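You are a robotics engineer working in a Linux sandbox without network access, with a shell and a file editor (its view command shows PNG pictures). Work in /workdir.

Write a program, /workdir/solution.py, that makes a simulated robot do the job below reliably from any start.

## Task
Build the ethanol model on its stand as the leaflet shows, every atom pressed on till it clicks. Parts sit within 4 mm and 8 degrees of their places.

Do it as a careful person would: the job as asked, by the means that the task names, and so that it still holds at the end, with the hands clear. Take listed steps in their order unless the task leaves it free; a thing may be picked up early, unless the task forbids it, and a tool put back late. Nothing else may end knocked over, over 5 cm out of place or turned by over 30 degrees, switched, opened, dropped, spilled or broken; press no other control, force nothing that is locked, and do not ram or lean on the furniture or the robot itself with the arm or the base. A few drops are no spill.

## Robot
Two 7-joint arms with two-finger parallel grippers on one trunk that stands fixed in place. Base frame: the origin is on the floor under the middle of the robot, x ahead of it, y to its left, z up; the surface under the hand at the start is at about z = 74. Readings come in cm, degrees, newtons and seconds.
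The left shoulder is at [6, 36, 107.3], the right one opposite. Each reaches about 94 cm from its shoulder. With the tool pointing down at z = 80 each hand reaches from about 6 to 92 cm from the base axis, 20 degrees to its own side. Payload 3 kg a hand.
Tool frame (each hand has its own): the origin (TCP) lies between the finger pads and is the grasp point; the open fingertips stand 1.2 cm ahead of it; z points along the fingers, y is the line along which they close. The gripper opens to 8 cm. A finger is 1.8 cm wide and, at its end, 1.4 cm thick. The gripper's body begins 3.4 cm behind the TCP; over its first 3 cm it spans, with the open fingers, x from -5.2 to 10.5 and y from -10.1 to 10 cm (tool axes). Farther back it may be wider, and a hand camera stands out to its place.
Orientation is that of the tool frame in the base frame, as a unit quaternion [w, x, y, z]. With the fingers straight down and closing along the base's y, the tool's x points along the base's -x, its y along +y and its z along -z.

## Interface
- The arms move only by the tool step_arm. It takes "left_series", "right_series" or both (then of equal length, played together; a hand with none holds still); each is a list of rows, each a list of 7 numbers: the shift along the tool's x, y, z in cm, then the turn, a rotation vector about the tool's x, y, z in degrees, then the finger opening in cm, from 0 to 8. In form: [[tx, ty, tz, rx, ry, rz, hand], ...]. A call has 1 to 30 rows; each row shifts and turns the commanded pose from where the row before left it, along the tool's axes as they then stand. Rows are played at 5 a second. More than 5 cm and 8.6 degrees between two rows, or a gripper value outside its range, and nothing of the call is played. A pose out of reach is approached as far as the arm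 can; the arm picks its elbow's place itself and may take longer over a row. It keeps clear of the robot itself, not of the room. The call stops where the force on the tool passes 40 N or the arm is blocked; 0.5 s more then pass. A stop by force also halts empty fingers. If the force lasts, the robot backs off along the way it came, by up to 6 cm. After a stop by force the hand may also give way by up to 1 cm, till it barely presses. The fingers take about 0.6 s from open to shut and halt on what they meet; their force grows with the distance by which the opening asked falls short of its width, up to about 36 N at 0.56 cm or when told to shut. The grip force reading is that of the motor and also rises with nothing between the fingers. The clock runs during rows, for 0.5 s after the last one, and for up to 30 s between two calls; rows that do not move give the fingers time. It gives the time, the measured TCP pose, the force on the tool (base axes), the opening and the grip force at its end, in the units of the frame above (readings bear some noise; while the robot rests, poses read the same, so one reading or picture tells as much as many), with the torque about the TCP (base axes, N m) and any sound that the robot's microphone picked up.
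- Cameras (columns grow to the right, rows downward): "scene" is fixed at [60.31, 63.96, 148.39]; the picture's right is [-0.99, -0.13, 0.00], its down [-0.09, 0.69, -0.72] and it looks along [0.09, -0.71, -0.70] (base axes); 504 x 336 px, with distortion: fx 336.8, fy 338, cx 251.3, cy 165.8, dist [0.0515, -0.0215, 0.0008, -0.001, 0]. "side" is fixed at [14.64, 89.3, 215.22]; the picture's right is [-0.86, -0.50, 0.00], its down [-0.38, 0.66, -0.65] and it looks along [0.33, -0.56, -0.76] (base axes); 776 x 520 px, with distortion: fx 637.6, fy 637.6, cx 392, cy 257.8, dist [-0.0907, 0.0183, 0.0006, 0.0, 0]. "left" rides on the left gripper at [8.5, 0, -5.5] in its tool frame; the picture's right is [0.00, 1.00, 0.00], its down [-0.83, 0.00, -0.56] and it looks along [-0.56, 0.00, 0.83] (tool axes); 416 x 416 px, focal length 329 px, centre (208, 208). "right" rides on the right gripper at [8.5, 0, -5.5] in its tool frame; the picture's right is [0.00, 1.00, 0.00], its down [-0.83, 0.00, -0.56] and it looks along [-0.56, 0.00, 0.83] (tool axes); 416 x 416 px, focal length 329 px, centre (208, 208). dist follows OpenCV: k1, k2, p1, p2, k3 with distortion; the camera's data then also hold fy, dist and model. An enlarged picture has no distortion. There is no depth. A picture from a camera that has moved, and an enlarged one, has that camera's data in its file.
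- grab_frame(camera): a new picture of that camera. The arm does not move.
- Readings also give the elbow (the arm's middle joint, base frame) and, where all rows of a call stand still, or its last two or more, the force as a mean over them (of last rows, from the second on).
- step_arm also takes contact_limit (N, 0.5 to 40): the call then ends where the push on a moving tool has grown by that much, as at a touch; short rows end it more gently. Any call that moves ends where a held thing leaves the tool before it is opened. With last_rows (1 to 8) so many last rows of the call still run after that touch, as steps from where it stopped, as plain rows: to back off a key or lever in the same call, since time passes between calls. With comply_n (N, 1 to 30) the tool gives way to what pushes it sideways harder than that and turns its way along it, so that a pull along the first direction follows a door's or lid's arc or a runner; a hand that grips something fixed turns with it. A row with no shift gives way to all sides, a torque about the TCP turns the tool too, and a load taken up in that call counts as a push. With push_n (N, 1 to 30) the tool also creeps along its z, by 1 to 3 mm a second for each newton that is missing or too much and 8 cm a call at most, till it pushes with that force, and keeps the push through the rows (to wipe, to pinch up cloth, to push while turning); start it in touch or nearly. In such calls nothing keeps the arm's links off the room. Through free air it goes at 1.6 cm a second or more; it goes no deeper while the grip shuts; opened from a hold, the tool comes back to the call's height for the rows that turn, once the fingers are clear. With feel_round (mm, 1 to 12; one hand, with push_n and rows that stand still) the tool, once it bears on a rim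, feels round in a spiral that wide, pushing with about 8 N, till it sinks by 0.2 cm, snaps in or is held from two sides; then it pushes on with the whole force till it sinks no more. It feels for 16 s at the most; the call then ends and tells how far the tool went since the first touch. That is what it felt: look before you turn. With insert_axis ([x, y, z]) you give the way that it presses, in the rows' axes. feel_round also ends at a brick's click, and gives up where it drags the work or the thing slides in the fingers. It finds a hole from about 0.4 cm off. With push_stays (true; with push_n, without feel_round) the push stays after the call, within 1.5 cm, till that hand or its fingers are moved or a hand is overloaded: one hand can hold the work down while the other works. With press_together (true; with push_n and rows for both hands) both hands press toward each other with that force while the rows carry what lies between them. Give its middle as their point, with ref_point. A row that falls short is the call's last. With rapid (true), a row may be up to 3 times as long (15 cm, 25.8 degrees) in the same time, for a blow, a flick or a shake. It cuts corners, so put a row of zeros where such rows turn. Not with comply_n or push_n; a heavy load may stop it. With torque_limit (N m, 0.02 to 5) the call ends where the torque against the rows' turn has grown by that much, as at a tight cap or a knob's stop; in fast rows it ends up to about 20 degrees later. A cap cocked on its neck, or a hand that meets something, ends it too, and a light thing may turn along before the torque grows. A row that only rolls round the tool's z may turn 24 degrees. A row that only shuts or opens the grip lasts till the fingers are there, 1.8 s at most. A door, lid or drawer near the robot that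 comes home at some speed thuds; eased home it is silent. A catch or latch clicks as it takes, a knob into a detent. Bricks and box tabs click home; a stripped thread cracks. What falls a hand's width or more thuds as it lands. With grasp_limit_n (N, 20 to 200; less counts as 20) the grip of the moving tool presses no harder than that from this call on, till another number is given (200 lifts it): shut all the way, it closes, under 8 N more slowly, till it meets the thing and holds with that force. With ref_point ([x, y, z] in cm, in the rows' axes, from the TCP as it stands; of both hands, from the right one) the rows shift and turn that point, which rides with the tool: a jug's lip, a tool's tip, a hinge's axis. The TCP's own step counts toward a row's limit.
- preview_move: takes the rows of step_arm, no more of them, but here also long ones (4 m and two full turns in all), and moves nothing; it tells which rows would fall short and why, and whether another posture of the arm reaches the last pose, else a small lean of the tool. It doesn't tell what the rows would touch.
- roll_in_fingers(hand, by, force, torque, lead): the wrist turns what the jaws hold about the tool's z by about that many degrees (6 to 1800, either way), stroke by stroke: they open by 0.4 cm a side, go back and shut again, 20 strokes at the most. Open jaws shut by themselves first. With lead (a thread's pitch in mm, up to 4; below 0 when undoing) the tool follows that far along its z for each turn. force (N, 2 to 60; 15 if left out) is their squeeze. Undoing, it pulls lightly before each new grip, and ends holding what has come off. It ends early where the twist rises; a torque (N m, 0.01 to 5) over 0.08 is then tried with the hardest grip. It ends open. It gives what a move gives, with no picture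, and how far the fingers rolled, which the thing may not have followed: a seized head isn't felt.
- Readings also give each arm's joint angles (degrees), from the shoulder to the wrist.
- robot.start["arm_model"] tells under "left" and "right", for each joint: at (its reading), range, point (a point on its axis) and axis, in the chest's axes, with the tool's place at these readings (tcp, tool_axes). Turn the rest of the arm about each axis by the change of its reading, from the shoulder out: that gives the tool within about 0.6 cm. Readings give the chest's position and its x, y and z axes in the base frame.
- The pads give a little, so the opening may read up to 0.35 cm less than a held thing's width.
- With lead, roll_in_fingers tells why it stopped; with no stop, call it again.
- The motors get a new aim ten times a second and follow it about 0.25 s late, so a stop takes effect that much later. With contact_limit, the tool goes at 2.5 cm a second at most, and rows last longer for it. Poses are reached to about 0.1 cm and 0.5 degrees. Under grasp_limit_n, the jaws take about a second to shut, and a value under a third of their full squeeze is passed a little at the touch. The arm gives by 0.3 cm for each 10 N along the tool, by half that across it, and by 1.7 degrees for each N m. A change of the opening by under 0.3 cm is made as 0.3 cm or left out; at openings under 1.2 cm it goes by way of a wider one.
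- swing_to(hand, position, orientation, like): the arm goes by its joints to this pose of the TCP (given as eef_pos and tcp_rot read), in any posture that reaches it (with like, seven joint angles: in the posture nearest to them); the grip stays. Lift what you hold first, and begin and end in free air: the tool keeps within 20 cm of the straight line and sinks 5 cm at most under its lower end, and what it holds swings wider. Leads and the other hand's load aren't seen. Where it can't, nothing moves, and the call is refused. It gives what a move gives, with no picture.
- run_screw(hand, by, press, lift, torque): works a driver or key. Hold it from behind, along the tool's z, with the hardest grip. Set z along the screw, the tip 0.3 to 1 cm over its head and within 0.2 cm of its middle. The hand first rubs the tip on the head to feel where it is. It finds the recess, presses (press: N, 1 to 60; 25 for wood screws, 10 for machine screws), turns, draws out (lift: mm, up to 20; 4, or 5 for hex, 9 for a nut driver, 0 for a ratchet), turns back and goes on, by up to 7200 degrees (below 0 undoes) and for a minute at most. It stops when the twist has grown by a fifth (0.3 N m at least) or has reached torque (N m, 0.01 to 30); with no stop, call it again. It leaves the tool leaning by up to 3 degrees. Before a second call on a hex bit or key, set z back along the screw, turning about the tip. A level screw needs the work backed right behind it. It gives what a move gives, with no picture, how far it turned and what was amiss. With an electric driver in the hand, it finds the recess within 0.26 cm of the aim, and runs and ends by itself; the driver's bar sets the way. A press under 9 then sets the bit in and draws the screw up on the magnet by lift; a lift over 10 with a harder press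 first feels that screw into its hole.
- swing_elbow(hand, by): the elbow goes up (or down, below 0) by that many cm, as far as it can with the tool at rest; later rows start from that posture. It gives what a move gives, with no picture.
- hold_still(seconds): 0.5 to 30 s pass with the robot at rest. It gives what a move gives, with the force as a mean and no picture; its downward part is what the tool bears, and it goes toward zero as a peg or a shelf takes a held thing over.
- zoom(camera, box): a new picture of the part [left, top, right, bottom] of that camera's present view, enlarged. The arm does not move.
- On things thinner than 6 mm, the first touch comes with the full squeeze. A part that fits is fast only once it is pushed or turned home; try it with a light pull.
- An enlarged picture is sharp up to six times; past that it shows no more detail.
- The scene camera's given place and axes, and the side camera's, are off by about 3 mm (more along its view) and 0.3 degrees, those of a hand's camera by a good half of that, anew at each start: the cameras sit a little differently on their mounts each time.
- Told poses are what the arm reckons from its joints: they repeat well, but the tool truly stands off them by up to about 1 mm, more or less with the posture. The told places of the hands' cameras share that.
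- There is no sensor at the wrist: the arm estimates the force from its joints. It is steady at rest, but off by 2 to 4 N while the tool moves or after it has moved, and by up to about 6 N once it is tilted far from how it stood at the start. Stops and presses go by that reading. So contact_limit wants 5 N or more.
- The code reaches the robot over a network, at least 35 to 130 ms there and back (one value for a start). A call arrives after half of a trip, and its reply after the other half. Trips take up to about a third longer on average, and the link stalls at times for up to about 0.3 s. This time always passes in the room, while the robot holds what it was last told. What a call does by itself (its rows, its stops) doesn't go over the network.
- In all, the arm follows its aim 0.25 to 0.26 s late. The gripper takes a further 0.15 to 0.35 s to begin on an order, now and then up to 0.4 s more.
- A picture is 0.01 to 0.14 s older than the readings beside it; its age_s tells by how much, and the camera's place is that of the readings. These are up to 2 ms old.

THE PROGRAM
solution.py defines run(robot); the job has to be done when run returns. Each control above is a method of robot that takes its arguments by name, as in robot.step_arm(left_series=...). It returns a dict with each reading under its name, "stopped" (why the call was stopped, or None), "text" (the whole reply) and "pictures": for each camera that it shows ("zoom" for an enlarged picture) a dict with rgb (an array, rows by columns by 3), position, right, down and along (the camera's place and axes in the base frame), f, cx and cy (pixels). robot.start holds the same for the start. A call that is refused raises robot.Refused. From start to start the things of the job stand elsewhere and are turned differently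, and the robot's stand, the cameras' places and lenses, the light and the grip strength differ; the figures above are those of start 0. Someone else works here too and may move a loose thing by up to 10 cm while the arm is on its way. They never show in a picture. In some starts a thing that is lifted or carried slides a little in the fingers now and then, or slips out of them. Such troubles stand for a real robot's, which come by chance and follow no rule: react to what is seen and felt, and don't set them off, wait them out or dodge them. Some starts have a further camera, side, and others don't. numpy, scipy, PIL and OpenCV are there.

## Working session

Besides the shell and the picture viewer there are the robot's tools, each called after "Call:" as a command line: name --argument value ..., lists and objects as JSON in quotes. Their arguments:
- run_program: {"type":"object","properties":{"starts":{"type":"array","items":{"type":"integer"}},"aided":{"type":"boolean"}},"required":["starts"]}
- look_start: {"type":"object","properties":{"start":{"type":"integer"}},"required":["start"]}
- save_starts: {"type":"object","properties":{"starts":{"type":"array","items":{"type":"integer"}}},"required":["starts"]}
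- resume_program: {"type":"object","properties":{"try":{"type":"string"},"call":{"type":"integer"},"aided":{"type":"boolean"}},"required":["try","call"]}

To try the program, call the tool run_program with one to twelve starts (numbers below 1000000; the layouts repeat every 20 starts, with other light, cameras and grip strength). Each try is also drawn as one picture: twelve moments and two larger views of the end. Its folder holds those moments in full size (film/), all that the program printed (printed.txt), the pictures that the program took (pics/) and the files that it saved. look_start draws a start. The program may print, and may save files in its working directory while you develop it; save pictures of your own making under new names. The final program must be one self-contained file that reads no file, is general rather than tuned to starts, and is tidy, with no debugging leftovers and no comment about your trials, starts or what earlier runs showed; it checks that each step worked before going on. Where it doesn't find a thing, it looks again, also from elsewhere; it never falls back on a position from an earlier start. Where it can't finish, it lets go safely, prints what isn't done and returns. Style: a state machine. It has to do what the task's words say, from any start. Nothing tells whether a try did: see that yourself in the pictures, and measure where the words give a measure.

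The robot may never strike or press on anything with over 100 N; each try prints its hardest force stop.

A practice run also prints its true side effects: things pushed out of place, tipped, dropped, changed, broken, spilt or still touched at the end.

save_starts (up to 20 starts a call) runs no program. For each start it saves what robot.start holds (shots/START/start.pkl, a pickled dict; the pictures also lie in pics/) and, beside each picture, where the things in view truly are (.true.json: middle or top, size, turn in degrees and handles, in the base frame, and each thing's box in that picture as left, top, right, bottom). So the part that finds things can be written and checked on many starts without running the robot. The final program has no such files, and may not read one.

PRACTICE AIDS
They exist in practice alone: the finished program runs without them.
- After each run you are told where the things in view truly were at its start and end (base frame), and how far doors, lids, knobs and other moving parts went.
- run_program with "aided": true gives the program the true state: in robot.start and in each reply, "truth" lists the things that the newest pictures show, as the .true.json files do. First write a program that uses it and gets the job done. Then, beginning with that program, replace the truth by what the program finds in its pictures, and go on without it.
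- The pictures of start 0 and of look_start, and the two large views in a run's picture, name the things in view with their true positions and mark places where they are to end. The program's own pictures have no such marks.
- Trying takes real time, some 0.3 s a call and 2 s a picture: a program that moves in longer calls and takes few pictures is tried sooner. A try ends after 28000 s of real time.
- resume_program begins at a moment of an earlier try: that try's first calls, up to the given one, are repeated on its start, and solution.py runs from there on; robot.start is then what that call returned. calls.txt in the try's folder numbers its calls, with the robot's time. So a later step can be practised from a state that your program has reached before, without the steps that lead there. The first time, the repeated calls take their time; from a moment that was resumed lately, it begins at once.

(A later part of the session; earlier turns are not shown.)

Call:
run_program --starts '[10,11,12,13,14,15,16,17,18,19]' --aided true

```text
start 10: the program ran to its end; ended at 7 s after 8 calls; force stops 0; side effects: none; picture: runs/010_start10/film.png
truly, at the start (base frame, cm): plain carbon atom middle [53.5, -31.7, 78.0], turned -95.0 degrees; pegged carbon atom middle [43.8, -19.4, 75.6], turned -95.0 degrees; oxygen atom middle [61.8, -36.6, 77.0], turned -94.0 degrees; hydrogen atom middle [39.8, 20.4, 76.4], turned -128.0 degrees; hydrogen atom middle [36.0, 15.5, 76.4], turned -128.0 degrees; hydrogen atom middle [32.2, 10.6, 76.4], turned -128.0 degrees; hydrogen atom middle [47.1, 14.7, 76.4], turned -128.0 degrees; hydrogen atom middle [43.3, 9.8, 76.4], turned -128.0 degrees; hydrogen atom middle [39.5, 5.0, 76.4], turned -128.0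 degrees; large atom board middle [58.6, -36.3, 75.5], turned -95.0 degrees; lab balance side door middle [78.5, 44.9, 109.2], slid to 0.0 (shut 0.0, open 10.8); lab balance tare button middle [66.6, 49.0, 96.1], slid to -0.0 (shut 0.0, open 0.2); leaflet middle [83.1, -13.3, 87.3], turned -96.0 degrees; hydrogen atom board middle [39.7, 12.6, 75.2], turned -128.0 degrees; balance pan middle [78.7, 55.0, 99.3], turned -90.0 degrees; lab balance middle [76.0, 55.0, 105.5], turned -90.0 degrees
truly, at the end (base frame, cm): plain carbon atom middle [53.5, -31.7, 78.0], turned -95.0 degrees; pegged carbon atom middle [43.8, -19.4, 75.6], turned -95.0 degrees; oxygen atom middle [61.8, -36.6, 77.0], turned -94.0 degrees; hydrogen atom middle [39.8, 20.4, 76.4], turned -128.0 degrees; hydrogen atom middle [36.0, 15.5, 76.4], turned -128.0 degrees; hydrogen atom middle [32.2, 10.6, 76.4], turned -128.0 degrees; hydrogen atom middle [47.1, 14.7, 76.4], turned -128.0 degrees; hydrogen atom middle [43.3, 9.8, 76.4], turned -128.0 degrees; hydrogen atom middle [39.5, 5.0, 76.4], turned -128.0 degrees; safety spectacles middle [35.2, 55.9, 92.4], turned -100.0 degrees
truly, parts that move: lab balance side door slides from 0 (shut) to 108 (open) mm: 0 at the start, 0 to 0 on the way, 0 at the end; lab balance tare button slides from 0 (shut) to 2 (open) mm: -0 at the start, -0 to -0 on the way, -0 at the end
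[48.5, -8.0, 75.25] 0.86

start 11: the program ran to its end; ended at 6 s after 8 calls; force stops 0; side effects: none; picture: runs/010_start11/film.png
truly, at the start (base frame, cm): plain carbon atom middle [51.5, -31.8, 78.0], turned -113.0 degrees; pegged carbon atom middle [45.5, -14.4, 75.6], turned -109.0 degrees; oxygen atom middle [57.8, -39.1, 77.0], turned -113.0 degrees; hydrogen atom middle [55.0, 26.2, 76.4], turned -89.0 degrees; hydrogen atom middle [55.1, 20.0, 76.4], turned -89.0 degrees; hydrogen atom middle [55.2, 13.8, 76.4], turned -89.0 degrees; hydrogen atom middle [64.2, 26.4, 76.4], turned -89.0 degrees; hydrogen atom middle [64.3, 20.2, 76.4], turned -89.0 degrees; hydrogen atom middle [64.4, 14.0, 76.4], turned -89.0 degrees; large atom board middle [54.9, -37.8, 75.5], turned -113.0 degrees; lab balance side door middle [83.5, 44.9, 109.2], slid to 0.0 (shut 0.0, open 10.8); lab balance tare button middle [71.6, 49.0, 96.1], slid to -0.0 (shut 0.0, open 0.2); 20 g calibration weight middle [58.0, 50.0, 91.6], turned -90.0 degrees; weight tray middle [58.0, 52.0, 90.7], turned -90.0 degrees; 50 g calibration weight middle [58.0, 53.2, 92.0], turned -90.0 degrees; 100 g calibration weight middle [58.0, 57.2, 92.3], turned -90.0 degrees
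truly, at the end (base frame, cm): plain carbon atom middle [51.5, -31.8, 78.0], turned -113.0 degrees; pegged carbon atom middle [45.5, -14.4, 75.6], turned -109.0 degrees; oxygen atom middle [57.8, -39.1, 77.0], turned -113.0 degrees; hydrogen atom middle [55.0, 26.2, 76.4], turned -89.0 degrees; hydrogen atom middle [55.1, 20.0, 76.4], turned -89.0 degrees; hydrogen atom middle [55.2, 13.8, 76.4], turned -89.0 degrees; hydrogen atom middle [64.2, 26.4, 76.4], turned -89.0 degrees; hydrogen atom middle [64.3, 20.2, 76.4], turned -89.0 degrees; hydrogen atom middle [64.4, 14.0, 76.4], turned -89.0 degrees; safety spectacles middle [40.2, 55.9, 92.4], turned -100.0 degrees
truly, parts that move: lab balance side door slides from 0 (shut) to 108 (open) mm: 0 at the start, 0 to 0 on the way, 0 at the end; lab balance tare button slides from 0 (shut) to 2 (open) mm: -0 at the start, -0 to -0 on the way, -0 at the end
[53.5, -8.5, 75.25] 0.83

start 12: the program ran to its end; ended at 7 s after 8 calls; force stops 0; side effects: none; picture: runs/010_start12/film.png
truly, at the start (base frame, cm): plain carbon atom middle [52.9, -25.4, 78.0], turned -100.0 degrees; pegged carbon atom middle [37.3, -20.5, 75.6], turned -10.0 degrees; oxygen atom middle [60.7, -31.1, 77.0], turned -100.0 degrees; hydrogen atom middle [47.2, 30.2, 76.4], turned -96.0 degrees; hydrogen atom middle [46.6, 24.0, 76.4], turned -96.0 degrees; hydrogen atom middle [46.0, 17.8, 76.4], turned -96.0 degrees; hydrogen atom middle [56.4, 29.2, 76.4], turned -96.0 degrees; hydrogen atom middle [55.7, 23.0, 76.4], turned -96.0 degrees; hydrogen atom middle [55.1, 16.9, 76.4], turned -96.0 degrees; lab balance tare button middle [66.7, 49.0, 96.1], slid to -0.0 (shut 0.0, open 0.2); lab balance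 side door middle [78.5, 44.8, 109.2], slid to 0.0 (shut 0.0, open 10.8); 20 g calibration weight middle [53.0, 50.0, 91.6], turned -90.0 degrees; 50 g calibration weight middle [53.0, 53.2, 92.0], turned -90.0 degrees; weight tray middle [53.0, 52.0, 90.7], turned -90.0 degrees; balance pan middle [78.7, 55.0, 99.3], turned -90.0 degrees; lab balance middle [76.0, 55.0, 105.5], turned -90.0 degrees
truly, at the end (base frame, cm): plain carbon atom middle [52.9, -25.4, 78.0], turned -100.0 degrees; pegged carbon atom middle [37.3, -20.5, 75.6], turned -10.0 degrees; oxygen atom middle [60.7, -31.1, 77.0], turned -100.0 degrees; hydrogen atom middle [47.2, 30.2, 76.4], turned -96.0 degrees; hydrogen atom middle [46.6, 24.0, 76.4], turned -96.0 degrees; hydrogen atom middle [46.0, 17.8, 76.4], turned -96.0 degrees; hydrogen atom middle [56.4, 29.2, 76.4], turned -96.0 degrees; hydrogen atom middle [55.7, 23.0, 76.4], turned -96.0 degrees; hydrogen atom middle [55.1, 16.9, 76.4], turned -96.0 degrees; safety spectacles middle [35.3, 55.9, 92.4], turned -100.0 degrees
truly, parts that move: lab balance tare button slides from 0 (shut) to 2 (open) mm: -0 at the start, -0 to -0 on the way, -0 at the end; lab balance side door slides from 0 (shut) to 108 (open) mm: 0 at the start, 0 to 0 on the way, 0 at the end
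[49.0, -7.0, 75.25] 0.84

start 13: the program ran to its end; ended at 7 s after 8 calls; force stops 0; side effects: none; picture: runs/010_start13/film.png
truly, at the start (base frame, cm): plain carbon atom middle [40.2, -41.8, 78.0], turned -60.0 degrees; pegged carbon atom middle [32.3, -25.3, 75.6], turned -14.0 degrees; oxygen atom middle [49.8, -41.1, 77.0], turned -60.0 degrees; hydrogen atom middle [44.0, 17.2, 76.4], turned -108.0 degrees; hydrogen atom middle [42.1, 11.3, 76.4], turned -108.0 degrees; hydrogen atom middle [40.2, 5.4, 76.4], turned -108.0 degrees; hydrogen atom middle [52.8, 14.4, 76.4], turned -108.0 degrees; hydrogen atom middle [50.9, 8.5, 76.4], turned -108.0 degrees; hydrogen atom middle [48.9, 2.6, 76.4], turned -108.0 degrees; lab balance side door middle [73.5, 34.9, 109.2], slid to 0.0 (shut 0.0, open 10.8); balance pan middle [73.7, 45.0, 99.3], turned -90.0 degrees; lab balance middle [71.0, 45.0, 105.5], turned -90.0 degrees; hydrogen atom board middle [46.6, 9.9, 75.2], turned -108.0 degrees; 20 g calibration weight middle [48.0, 40.0, 91.6], turned -90.0 degrees; large atom board middle [47.0, -42.7, 75.5], turned -60.0 degrees; weight tray middle [48.0, 42.0, 90.7], turned -90.0 degrees
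truly, at the end (base frame, cm): plain carbon atom middle [40.2, -41.8, 78.0], turned -60.0 degrees; pegged carbon atom middle [32.3, -25.3, 75.6], turned -14.0 degrees; oxygen atom middle [49.8, -41.1, 77.0], turned -60.0 degrees; hydrogen atom middle [44.0, 17.2, 76.4], turned -108.0 degrees; hydrogen atom middle [42.1, 11.3, 76.4], turned -108.0 degrees; hydrogen atom middle [40.2, 5.4, 76.4], turned -108.0 degrees; hydrogen atom middle [52.8, 14.4, 76.4], turned -108.0 degrees; hydrogen atom middle [50.9, 8.5, 76.4], turned -108.0 degrees; hydrogen atom middle [48.9, 2.6, 76.4], turned -108.0 degrees; safety spectacles middle [30.2, 45.9, 92.4], turned -100.0 degrees; 20 g calibration weight middle [48.0, 40.0, 91.6], turned -90.0 degrees; 50 g calibration weight middle [48.0, 43.2, 92.0], turned -90.0 degrees; weight tray middle [48.0, 42.0, 90.7], turned -90.0 degrees; 100 g calibration weight middle [48.0, 47.2, 92.3], turned -90.0 degrees
truly, parts that move: lab balance side door slides from 0 (shut) to 108 (open) mm: 0 at the start, 0 to 0 on the way, 0 at the end
[44.0, -18.5, 75.25] 0.84

start 14: the program ran to its end; ended at 7 s after 8 calls; force stops 0; side effects: none; picture: runs/010_start14/film.png
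truly, at the start (base frame, cm): plain carbon atom middle [33.3, -24.8, 78.0], turned -116.0 degrees; pegged carbon atom middle [22.8, -39.6, 75.6], turned -116.0 degrees; oxygen atom middle [39.3, -32.3, 77.0], turned -116.0 degrees; hydrogen atom middle [49.2, 19.0, 76.4], turned -124.0 degrees; hydrogen atom middle [45.8, 13.8, 76.4], turned -124.0 degrees; hydrogen atom middle [42.3, 8.7, 76.4], turned -124.0 degrees; hydrogen atom middle [56.9, 13.9, 76.4], turned -124.0 degrees; hydrogen atom middle [53.4, 8.7, 76.4], turned -124.0 degrees; hydrogen atom middle [50.0, 3.6, 76.4], turned -124.0 degrees; lab balance side door middle [73.5, 34.8, 109.2], slid to 0.0 (shut 0.0, open 10.8); lab balance tare button middle [61.7, 39.0, 96.1], slid to -0.0 (shut 0.0, open 0.2); 20 g calibration weight middle [48.0, 40.0, 91.6], turned -90.0 degrees; weight tray middle [48.0, 42.0, 90.7], turned -90.0 degrees; 50 g calibration weight middle [48.0, 43.2, 92.0], turned -90.0 degrees; lab balance middle [71.0, 45.0, 105.5], turned -90.0 degrees; 100 g calibration weight middle [48.0, 47.2, 92.3], turned -90.0 degrees
truly, at the end (base frame, cm): plain carbon atom middle [33.3, -24.8, 78.0], turned -116.0 degrees; pegged carbon atom middle [22.8, -39.6, 75.6], turned -116.0 degrees; oxygen atom middle [39.3, -32.3, 77.0], turned -116.0 degrees; hydrogen atom middle [49.2, 19.0, 76.4], turned -124.0 degrees; hydrogen atom middle [45.8, 13.8, 76.4], turned -124.0 degrees; hydrogen atom middle [42.3, 8.7, 76.4], turned -124.0 degrees; hydrogen atom middle [56.9, 13.9, 76.4], turned -124.0 degrees; hydrogen atom middle [53.4, 8.7, 76.4], turned -124.0 degrees; hydrogen atom middle [50.0, 3.6, 76.4], turned -124.0 degrees; safety spectacles middle [30.3, 45.9, 92.4], turned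 -100.0 degrees; 20 g calibration weight middle [48.0, 40.0, 91.6], turned -90.0 degrees; 50 g calibration weight middle [48.0, 43.2, 92.0], turned -90.0 degrees; weight tray middle [48.0, 42.0, 90.7], turned -90.0 degrees; 100 g calibration weight middle [48.0, 47.2, 92.3], turned -90.0 degrees
truly, parts that move: lab balance side door slides from 0 (shut) to 108 (open) mm: 0 at the start, 0 to 0 on the way, 0 at the end; lab balance tare button slides from 0 (shut) to 2 (open) mm: -0 at the start, -0 to -0 on the way, -0 at the end
[43.5, -17.5, 75.25] 0.85

start 15: the program ran to its end; ended at 7 s after 8 calls; force stops 0; side effects: none; picture: runs/010_start15/film.png
truly, at the start (base frame, cm): plain carbon atom middle [36.6, -31.0, 78.0], turned -104.0 degrees; pegged carbon atom middle [36.4, -15.4, 75.6], turned -34.0 degrees; oxygen atom middle [44.0, -37.2, 77.0], turned -104.0 degrees; hydrogen atom middle [45.5, 21.2, 76.4], turned -62.0 degrees; hydrogen atom middle [48.4, 15.8, 76.4], turned -62.0 degrees; hydrogen atom middle [51.3, 10.3, 76.4], turned -62.0 degrees; hydrogen atom middle [53.6, 25.6, 76.4], turned -62.0 degrees; hydrogen atom middle [56.5, 20.1, 76.4], turned -62.0 degrees; hydrogen atom middle [59.5, 14.6, 76.4], turned -62.0 degrees; large atom board middle [40.9, -36.4, 75.5], turned -104.0 degrees; leaflet middle [75.0, -20.7, 87.3], turned -80.0 degrees; hydrogen atom board middle [52.6, 18.0, 75.2], turned -62.0 degrees
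truly, at the end (base frame, cm): plain carbon atom middle [36.6, -31.0, 78.0], turned -104.0 degrees; pegged carbon atom middle [36.4, -15.4, 75.6], turned -34.0 degrees; oxygen atom middle [44.0, -37.2, 77.0], turned -104.0 degrees; hydrogen atom middle [45.5, 21.2, 76.4], turned -62.0 degrees; hydrogen atom middle [48.4, 15.8, 76.4], turned -62.0 degrees; hydrogen atom middle [51.3, 10.3, 76.4], turned -62.0 degrees; hydrogen atom middle [53.6, 25.6, 76.4], turned -62.0 degrees; hydrogen atom middle [56.5, 20.1, 76.4], turned -62.0 degrees; hydrogen atom middle [59.5, 14.6, 76.4], turned -62.0 degrees
[43.5, -8.0, 75.25] 0.83

start 16: the program ran to its end; ended at 6 s after 8 calls; force stops 0; side effects: none; picture: runs/010_start16/film.png
truly, at the start (base frame, cm): plain carbon atom middle [32.4, -22.7, 78.0], turned -96.0 degrees; pegged carbon atom middle [56.5, -26.0, 75.6], turned -157.0 degrees; oxygen atom middle [40.6, -27.8, 77.0], turned -96.0 degrees; hydrogen atom middle [33.0, 14.5, 76.4], turned -53.0 degrees; hydrogen atom middle [36.7, 9.5, 76.4], turned -53.0 degrees; hydrogen atom middle [40.4, 4.6, 76.4], turned -53.0 degrees; hydrogen atom middle [40.3, 20.0, 76.4], turned -53.0 degrees; hydrogen atom middle [44.1, 15.0, 76.4], turned -53.0 degrees; hydrogen atom middle [47.8, 10.1, 76.4], turned -53.0 degrees; lab balance side door middle [78.5, 39.8, 109.2], slid to 0.0 (shut 0.0, open 10.8); leaflet middle [74.6, -19.8, 87.3], turned -82.0 degrees; lab balance tare button middle [66.7, 44.0, 96.1], slid to -0.0 (shut 0.0, open 0.2); 20 g calibration weight middle [53.0, 45.0, 91.6], turned -90.0 degrees; weight tray middle [53.0, 47.0, 90.7], turned -90.0 degrees; 50 g calibration weight middle [53.0, 48.2, 92.0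], turned -90.0 degrees; balance pan middle [78.7, 50.0, 99.3], turned -90.0 degrees
truly, at the end (base frame, cm): plain carbon atom middle [32.4, -22.7, 78.0], turned -96.0 degrees; pegged carbon atom middle [56.5, -26.0, 75.6], turned -157.0 degrees; oxygen atom middle [40.6, -27.8, 77.0], turned -96.0 degrees; hydrogen atom middle [33.0, 14.5, 76.4], turned -53.0 degrees; hydrogen atom middle [36.7, 9.5, 76.4], turned -53.0 degrees; hydrogen atom middle [40.4, 4.6, 76.4], turned -53.0 degrees; hydrogen atom middle [40.3, 20.0, 76.4], turned -53.0 degrees; hydrogen atom middle [44.1, 15.0, 76.4], turned -53.0 degrees; hydrogen atom middle [47.8, 10.1, 76.4], turned -53.0 degrees; safety spectacles middle [35.3, 50.9, 92.4], turned -100.0 degrees; 20 g calibration weight middle [53.0, 45.0, 91.6], turned -90.0 degrees
truly, parts that move: lab balance side door slides from 0 (shut) to 108 (open) mm: 0 at the start, 0 to 0 on the way, 0 at the end; lab balance tare button slides from 0 (shut) to 2 (open) mm: -0 at the start, -0 to -0 on the way, -0 at the end
[49.0, -13.0, 75.25] 0.87

start 17: the program ran to its end; ended at 7 s after 8 calls; force stops 0; side effects: none; picture: runs/010_start17/film.png
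truly, at the start (base frame, cm): plain carbon atom middle [63.7, -34.3, 78.0], turned -69.0 degrees; pegged carbon atom middle [70.2, -31.5, 76.6], turned -100.0 degrees; oxygen atom middle [73.3, -35.2, 77.0], turned -69.0 degrees; hydrogen atom middle [66.5, 16.4, 76.4], turned -102.0 degrees; hydrogen atom middle [65.1, 10.3, 76.4], turned -102.0 degrees; hydrogen atom middle [63.8, 4.2, 76.4], turned -102.0 degrees; hydrogen atom middle [75.4, 14.4, 76.4], turned -102.0 degrees; hydrogen atom middle [74.1, 8.3, 76.4], turned -102.0 degrees; hydrogen atom middle [72.8, 2.3, 76.4], turned -102.0 degrees; hydrogen atom board middle [69.7, 9.3, 75.2], turned -102.0 degrees; large atom board middle [70.3, -36.3, 75.5], turned -69.0 degrees; 20 g calibration weight middle [68.0, 50.0, 91.6], turned -90.0 degrees; lab balance tare button middle [81.6, 49.0, 96.1], slid to -0.0 (shut 0.0, open 0.2); lab balance side door middle [93.5, 44.9, 109.2], slid to 0.0 (shut 0.0, open 10.8); weight tray middle [68.0, 52.0, 90.7], turned -90.0 degrees; 50 g calibration weight middle [68.0, 53.2, 92.0], turned -90.0 degrees
truly, at the end (base frame, cm): plain carbon atom middle [63.7, -34.3, 78.0], turned -69.0 degrees; pegged carbon atom middle [70.2, -31.5, 76.6], turned -100.0 degrees; oxygen atom middle [73.3, -35.2, 77.0], turned -69.0 degrees; hydrogen atom middle [66.5, 16.4, 76.4], turned -102.0 degrees; hydrogen atom middle [65.1, 10.3, 76.4], turned -102.0 degrees; hydrogen atom middle [63.8, 4.2, 76.4], turned -102.0 degrees; hydrogen atom middle [75.4, 14.4, 76.4], turned -102.0 degrees; hydrogen atom middle [74.1, 8.3, 76.4], turned -102.0 degrees; hydrogen atom middle [72.8, 2.3, 76.4], turned -102.0 degrees; safety spectacles middle [50.2, 55.9, 92.4], turned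 -100.0 degrees
truly, parts that move: lab balance tare button slides from 0 (shut) to 2 (open) mm: -0 at the start, -0 to -0 on the way, -0 at the end; lab balance side door slides from 0 (shut) to 108 (open) mm: 0 at the start, 0 to 0 on the way, 0 at the end
[63.0, -7.0, 75.25] 0.84

start 18: the program ran to its end; ended at 6 s after 8 calls; force stops 0; side effects: none; picture: runs/010_start18/film.png
truly, at the start (base frame, cm): plain carbon atom middle [56.2, -39.8, 78.0], turned -75.0 degrees; pegged carbon atom middle [58.7, -25.0, 75.6], turned 12.0 degrees; oxygen atom middle [65.7, -41.6, 77.0], turned -75.0 degrees; hydrogen atom middle [57.7, 17.1, 76.4], turned -69.0 degrees; hydrogen atom middle [59.9, 11.3, 76.4], turned -69.0 degrees; hydrogen atom middle [62.1, 5.5, 76.4], turned -69.0 degrees; hydrogen atom middle [66.4, 20.3, 76.4], turned -69.0 degrees; hydrogen atom middle [68.5, 14.5, 76.4], turned -69.0 degrees; hydrogen atom middle [70.7, 8.7, 76.4], turned -69.0 degrees; hydrogen atom board middle [64.3, 12.9, 75.2], turned -69.0 degrees; large atom board middle [62.6, -42.4, 75.5], turned -75.0 degrees
truly, at the end (base frame, cm): plain carbon atom middle [56.2, -39.8, 78.0], turned -75.0 degrees; pegged carbon atom middle [58.7, -25.0, 75.6], turned 12.0 degrees; oxygen atom middle [65.7, -41.6, 77.0], turned -75.0 degrees; hydrogen atom middle [57.7, 17.1, 76.4], turned -69.0 degrees; hydrogen atom middle [59.9, 11.3, 76.4], turned -69.0 degrees; hydrogen atom middle [62.1, 5.5, 76.4], turned -69.0 degrees; hydrogen atom middle [66.4, 20.3, 76.4], turned -69.0 degrees; hydrogen atom middle [68.5, 14.5, 76.4], turned -69.0 degrees; hydrogen atom middle [70.7, 8.7, 76.4], turned -69.0 degrees; safety spectacles middle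 [55.3, 50.9, 92.4], turned -100.0 degrees
[68.5, -12.5, 75.25] 0.85

start 19: the program ran to its end; ended at 6 s after 8 calls; force stops 0; side effects: none; picture: runs/010_start19/film.png
truly, at the start (base frame, cm): plain carbon atom middle [59.5, -19.4, 78.0], turned -118.0 degrees; pegged carbon atom middle [72.3, -27.1, 76.2], turned -97.0 degrees; oxygen atom middle [65.2, -27.2, 77.0], turned -117.0 degrees; hydrogen atom middle [56.5, 25.5, 76.4], turned -82.0 degrees; hydrogen atom middle [57.4, 19.4, 76.4], turned -82.0 degrees; hydrogen atom middle [58.3, 13.2, 76.4], turned -82.0 degrees; hydrogen atom middle [65.6, 26.9, 76.4], turned -82.0 degrees; hydrogen atom middle [66.5, 20.7, 76.4], turned -82.0 degrees; hydrogen atom middle [67.4, 14.6, 76.4], turned -82.0 degrees; hydrogen atom board middle [62.0, 20.1, 75.2], turned -82.0 degrees; large atom board middle [62.4, -25.7, 75.5], turned -118.0 degrees; safety spectacles middle [50.3, 55.9, 92.4], turned -100.0 degrees; 20 g calibration weight middle [68.0, 50.0, 91.6], turned -90.0 degrees; weight tray middle [68.0, 52.0, 90.7], turned -90.0 degrees; 50 g calibration weight middle [68.0, 53.2, 92.0], turned -90.0 degrees; 100 g calibration weight middle [68.0, 57.2, 92.3], turned -90.0 degrees
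truly, at the end (base frame, cm): plain carbon atom middle [59.5, -19.4, 78.0], turned -118.0 degrees; pegged carbon atom middle [72.3, -27.1, 76.2], turned -97.0 degrees; oxygen atom middle [65.2, -27.2, 77.0], turned -117.0 degrees; hydrogen atom middle [56.5, 25.5, 76.4], turned -82.0 degrees; hydrogen atom middle [57.4, 19.4, 76.4], turned -82.0 degrees; hydrogen atom middle [58.3, 13.2, 76.4], turned -82.0 degrees; hydrogen atom middle [65.6, 26.9, 76.4], turned -82.0 degrees; hydrogen atom middle [66.5, 20.7, 76.4], turned -82.0 degrees; hydrogen atom middle [67.4, 14.6, 76.4], turned -82.0 degrees; safety spectacles middle [50.3, 55.9, 92.4], turned -100.0 degrees
[63.0, -8.5, 75.25] 0.87
```

```bash
cd /workdir; ls; ls src dev; wc -l src/*.py; cat src/a_base.py src/b_arm.py
```

```text
dev
pics
runs
shots
solution.py
src
start0
dev:
dbg.py
exp1.py
exp2.py
exp3.py
expbase.py
fitgeo.py
geo.py
lib0.py
m_left.png
m_right.png
m_scene.png
m_side.png
mont.py
t.png
t2.png
t_arm.py
t_cal.py
t_fing.py
t_fit.py
t_hand.py
t_prof.py
tile.py

src:
a_base.py
b_arm.py
c_parts.py
d_fit.py
e_rig.py
   85 src/a_base.py
   69 src/b_arm.py
   94 src/c_parts.py
  192 src/d_fit.py
   72 src/e_rig.py
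  512 total
"""Builds the ball-and-stick ethanol model on its stand, in the order of the leaflet.

Each atom is found with the hand cameras, gripped by its ball, measured again in the fingers,
lined up with its hole, pressed home till it clicks and checked. Lengths are cm, angles degrees.
"""
from dataclasses import dataclass, field

import cv2
import numpy as np
from scipy.spatial.transform import Rotation

X, Y, Z = np.eye(3)
HANDS = ("left", "right")


# ---------------------------------------------------------------- geometry

def unit(v):
    return v / np.linalg.norm(v, axis=-1, keepdims=True)


def turn(axis, degrees):
    """Rotation matrices about one axis, for one angle or an array of them."""
    return Rotation.from_rotvec(np.multiply.outer(np.radians(degrees), axis)).as_matrix()


def turn_vector(rot):
    """Rotation vectors, in degrees, of one or many rotation matrices."""
    return Rotation.from_matrix(rot).as_rotvec(degrees=True)


def angle_between(a, b):
    return np.degrees(np.arccos(np.clip(np.sum(unit(a) * unit(b), axis=-1), -1, 1)))


def direction(azimuth, elevation=0.0):
    a, e = np.radians(azimuth), np.radians(elevation)
    return np.stack(np.broadcast_arrays(np.cos(a) * np.cos(e), np.sin(a) * np.cos(e), np.sin(e)), -1)


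def azimuth_of(v):
    return np.degrees(np.arctan2(v[..., 1], v[..., 0]))


def axes_from(z, x=(0.36, 0.48, 0.8)):
    """The rotation whose z axis is z and whose x axis leans toward x."""
    z = unit(np.asarray(z, float))
    y = unit(np.cross(z, x))
    return np.stack([np.cross(y, z), y, z], -1)


def pose(rot=np.eye(3), place=(0.0, 0.0, 0.0)):
    """4 x 4 poses from one or many rotations and places."""
    rot, place = np.asarray(rot, float), np.asarray(place, float)
    out = np.zeros(np.broadcast_shapes(rot.shape[:-2], place.shape[:-1]) + (4, 4))
    out[..., :3, :3], out[..., :3, 3], out[..., 3, 3] = rot, place, 1.0
    return out


def rot_of(frame):
    return frame[..., :3, :3]


def place_of(frame):
    return frame[..., :3, 3]


def inverse(frame):
    back = np.swapaxes(rot_of(frame), -1, -2)
    return pose(back, -(back @ place_of(frame)[..., None])[..., 0])


def carry(frame, points):
    """Points (n, 3) given in one or many frames, in the frames' parent."""
    return points @ np.swapaxes(rot_of(frame), -1, -2) + place_of(frame)[..., None, :]


def shifted(frame, by):
    return pose(rot_of(frame), place_of(frame) + by)


def box_distance(points, low, high):
    """Signed distance of points from an axis-parallel box."""
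    out = np.maximum(low - points, points - high)
    return np.linalg.norm(np.maximum(out, 0), axis=-1) + np.minimum(out.max(-1), 0)


# ---------------------------------------------------------------- kinematics

class Arm:
    """Forward and inverse kinematics of one arm, for many postures at once."""

    def __init__(self, model, chest):
        self.zero = np.array(model["at"])
        self.low, self.high = np.array(model["range"]).T
        self.points = carry(chest, np.array(model["point"]))
        self.axes = unit(np.array(model["axis"]) @ rot_of(chest).T)
        tool_rot = Rotation.from_matrix(np.array(model["tool_axes"]).T).as_matrix()
        self.zero_tool = chest @ pose(tool_rot, model["tcp"])
        self.skew = np.array([np.cross(np.eye(3), a) for a in self.axes])

    def links(self, q):
        """The motion of every link (n, 7, 4, 4) away from the model's own posture."""
        a = np.radians(q - self.zero)[..., None, None]
        rot = np.eye(3) + np.sin(a) * self.skew + (1 - np.cos(a)) * (self.skew @ self.skew)
        out = pose(rot, self.points - (rot @ self.points[..., None])[..., 0])
        for j in range(1, 7):
            out[..., j, :, :] = out[..., j - 1, :, :] @ out[..., j, :, :]
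        return out

    def tool(self, q):
        return self.links(q)[..., 6, :, :] @ self.zero_tool

    def jacobian(self, q):
        """The tool's poses and their change per radian; turns count as arcs of 20 cm radius."""
        links = self.links(q)
        tool = links[:, 6] @ self.zero_tool
        axes = (rot_of(links) @ self.axes[..., None])[..., 0]
        points = (rot_of(links) @ self.points[..., None])[..., 0] + place_of(links)
        linear = np.cross(axes, place_of(tool)[:, None] - points)
        return tool, np.concatenate([linear, 20 * axes], -1).swapaxes(1, 2)

    def strain(self, q):
        """How awkward postures are (near a joint's limit, elbow swung out), and its gradient."""
        weights = np.array([0.0, 0.0, 1.5, 0.0, 0.2, 0.0, 0.0]) / 60.0 ** 2
        below, above = np.exp((self.low - q) / 10), np.exp((q - self.high) / 10)
        return (weights * q * q + 6 * (below + above)).sum(-1), 2 * weights * q + 0.6 * (above - below)

    def solve(self, goals, q, rounds=40, relax=True):
        """Postures near q that reach the goal poses, and whether they do."""
        q = np.array(q, float)
        for i in range(rounds + 1):
            tool, jac = self.jacobian(q)
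            twist = np.radians(turn_vector(rot_of(goals) @ rot_of(tool).swapaxes(1, 2)))
            error = np.concatenate([place_of(goals) - place_of(tool), 20 * twist], -1)
            if i == rounds:
                return q, np.linalg.norm(error, axis=-1) < 0.1
            ease = np.zeros_like(q)
            if relax and i < rounds - 6:
                ease = np.radians(np.clip(-250 * self.strain(q)[1], -8, 8))
            damping = 0.5 + 0.05 * np.sum(error ** 2, -1)[:, None, None]
            rest = error[..., None] - jac @ ease[..., None]
            gram = jac @ jac.swapaxes(1, 2) + damping * np.eye(6)
            step = np.degrees(ease + (jac.swapaxes(1, 2) @ np.linalg.solve(gram, rest))[..., 0])
            step /= np.maximum(1, np.abs(step).max(-1, keepdims=True) / 30)
            q = np.clip(q + step, self.low + 5, self.high - 5)

    def seeds(self, goals):
        """Elbow-up postures (n, k, 7) from which solve finds the different wrist postures."""
        toward = place_of(goals) - self.points[0]
        wrists = [(j5, 55, j7) for j5 in (-60, 60) for j7 in (-160, -45, 70)]
        q = np.tile(np.array([(0, 10, 0, 115) + w for w in wrists], float), (len(goals), 1, 1))
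        q[..., 0] = (azimuth_of(toward) * self.axes[0, 2])[:, None]
        return q
```

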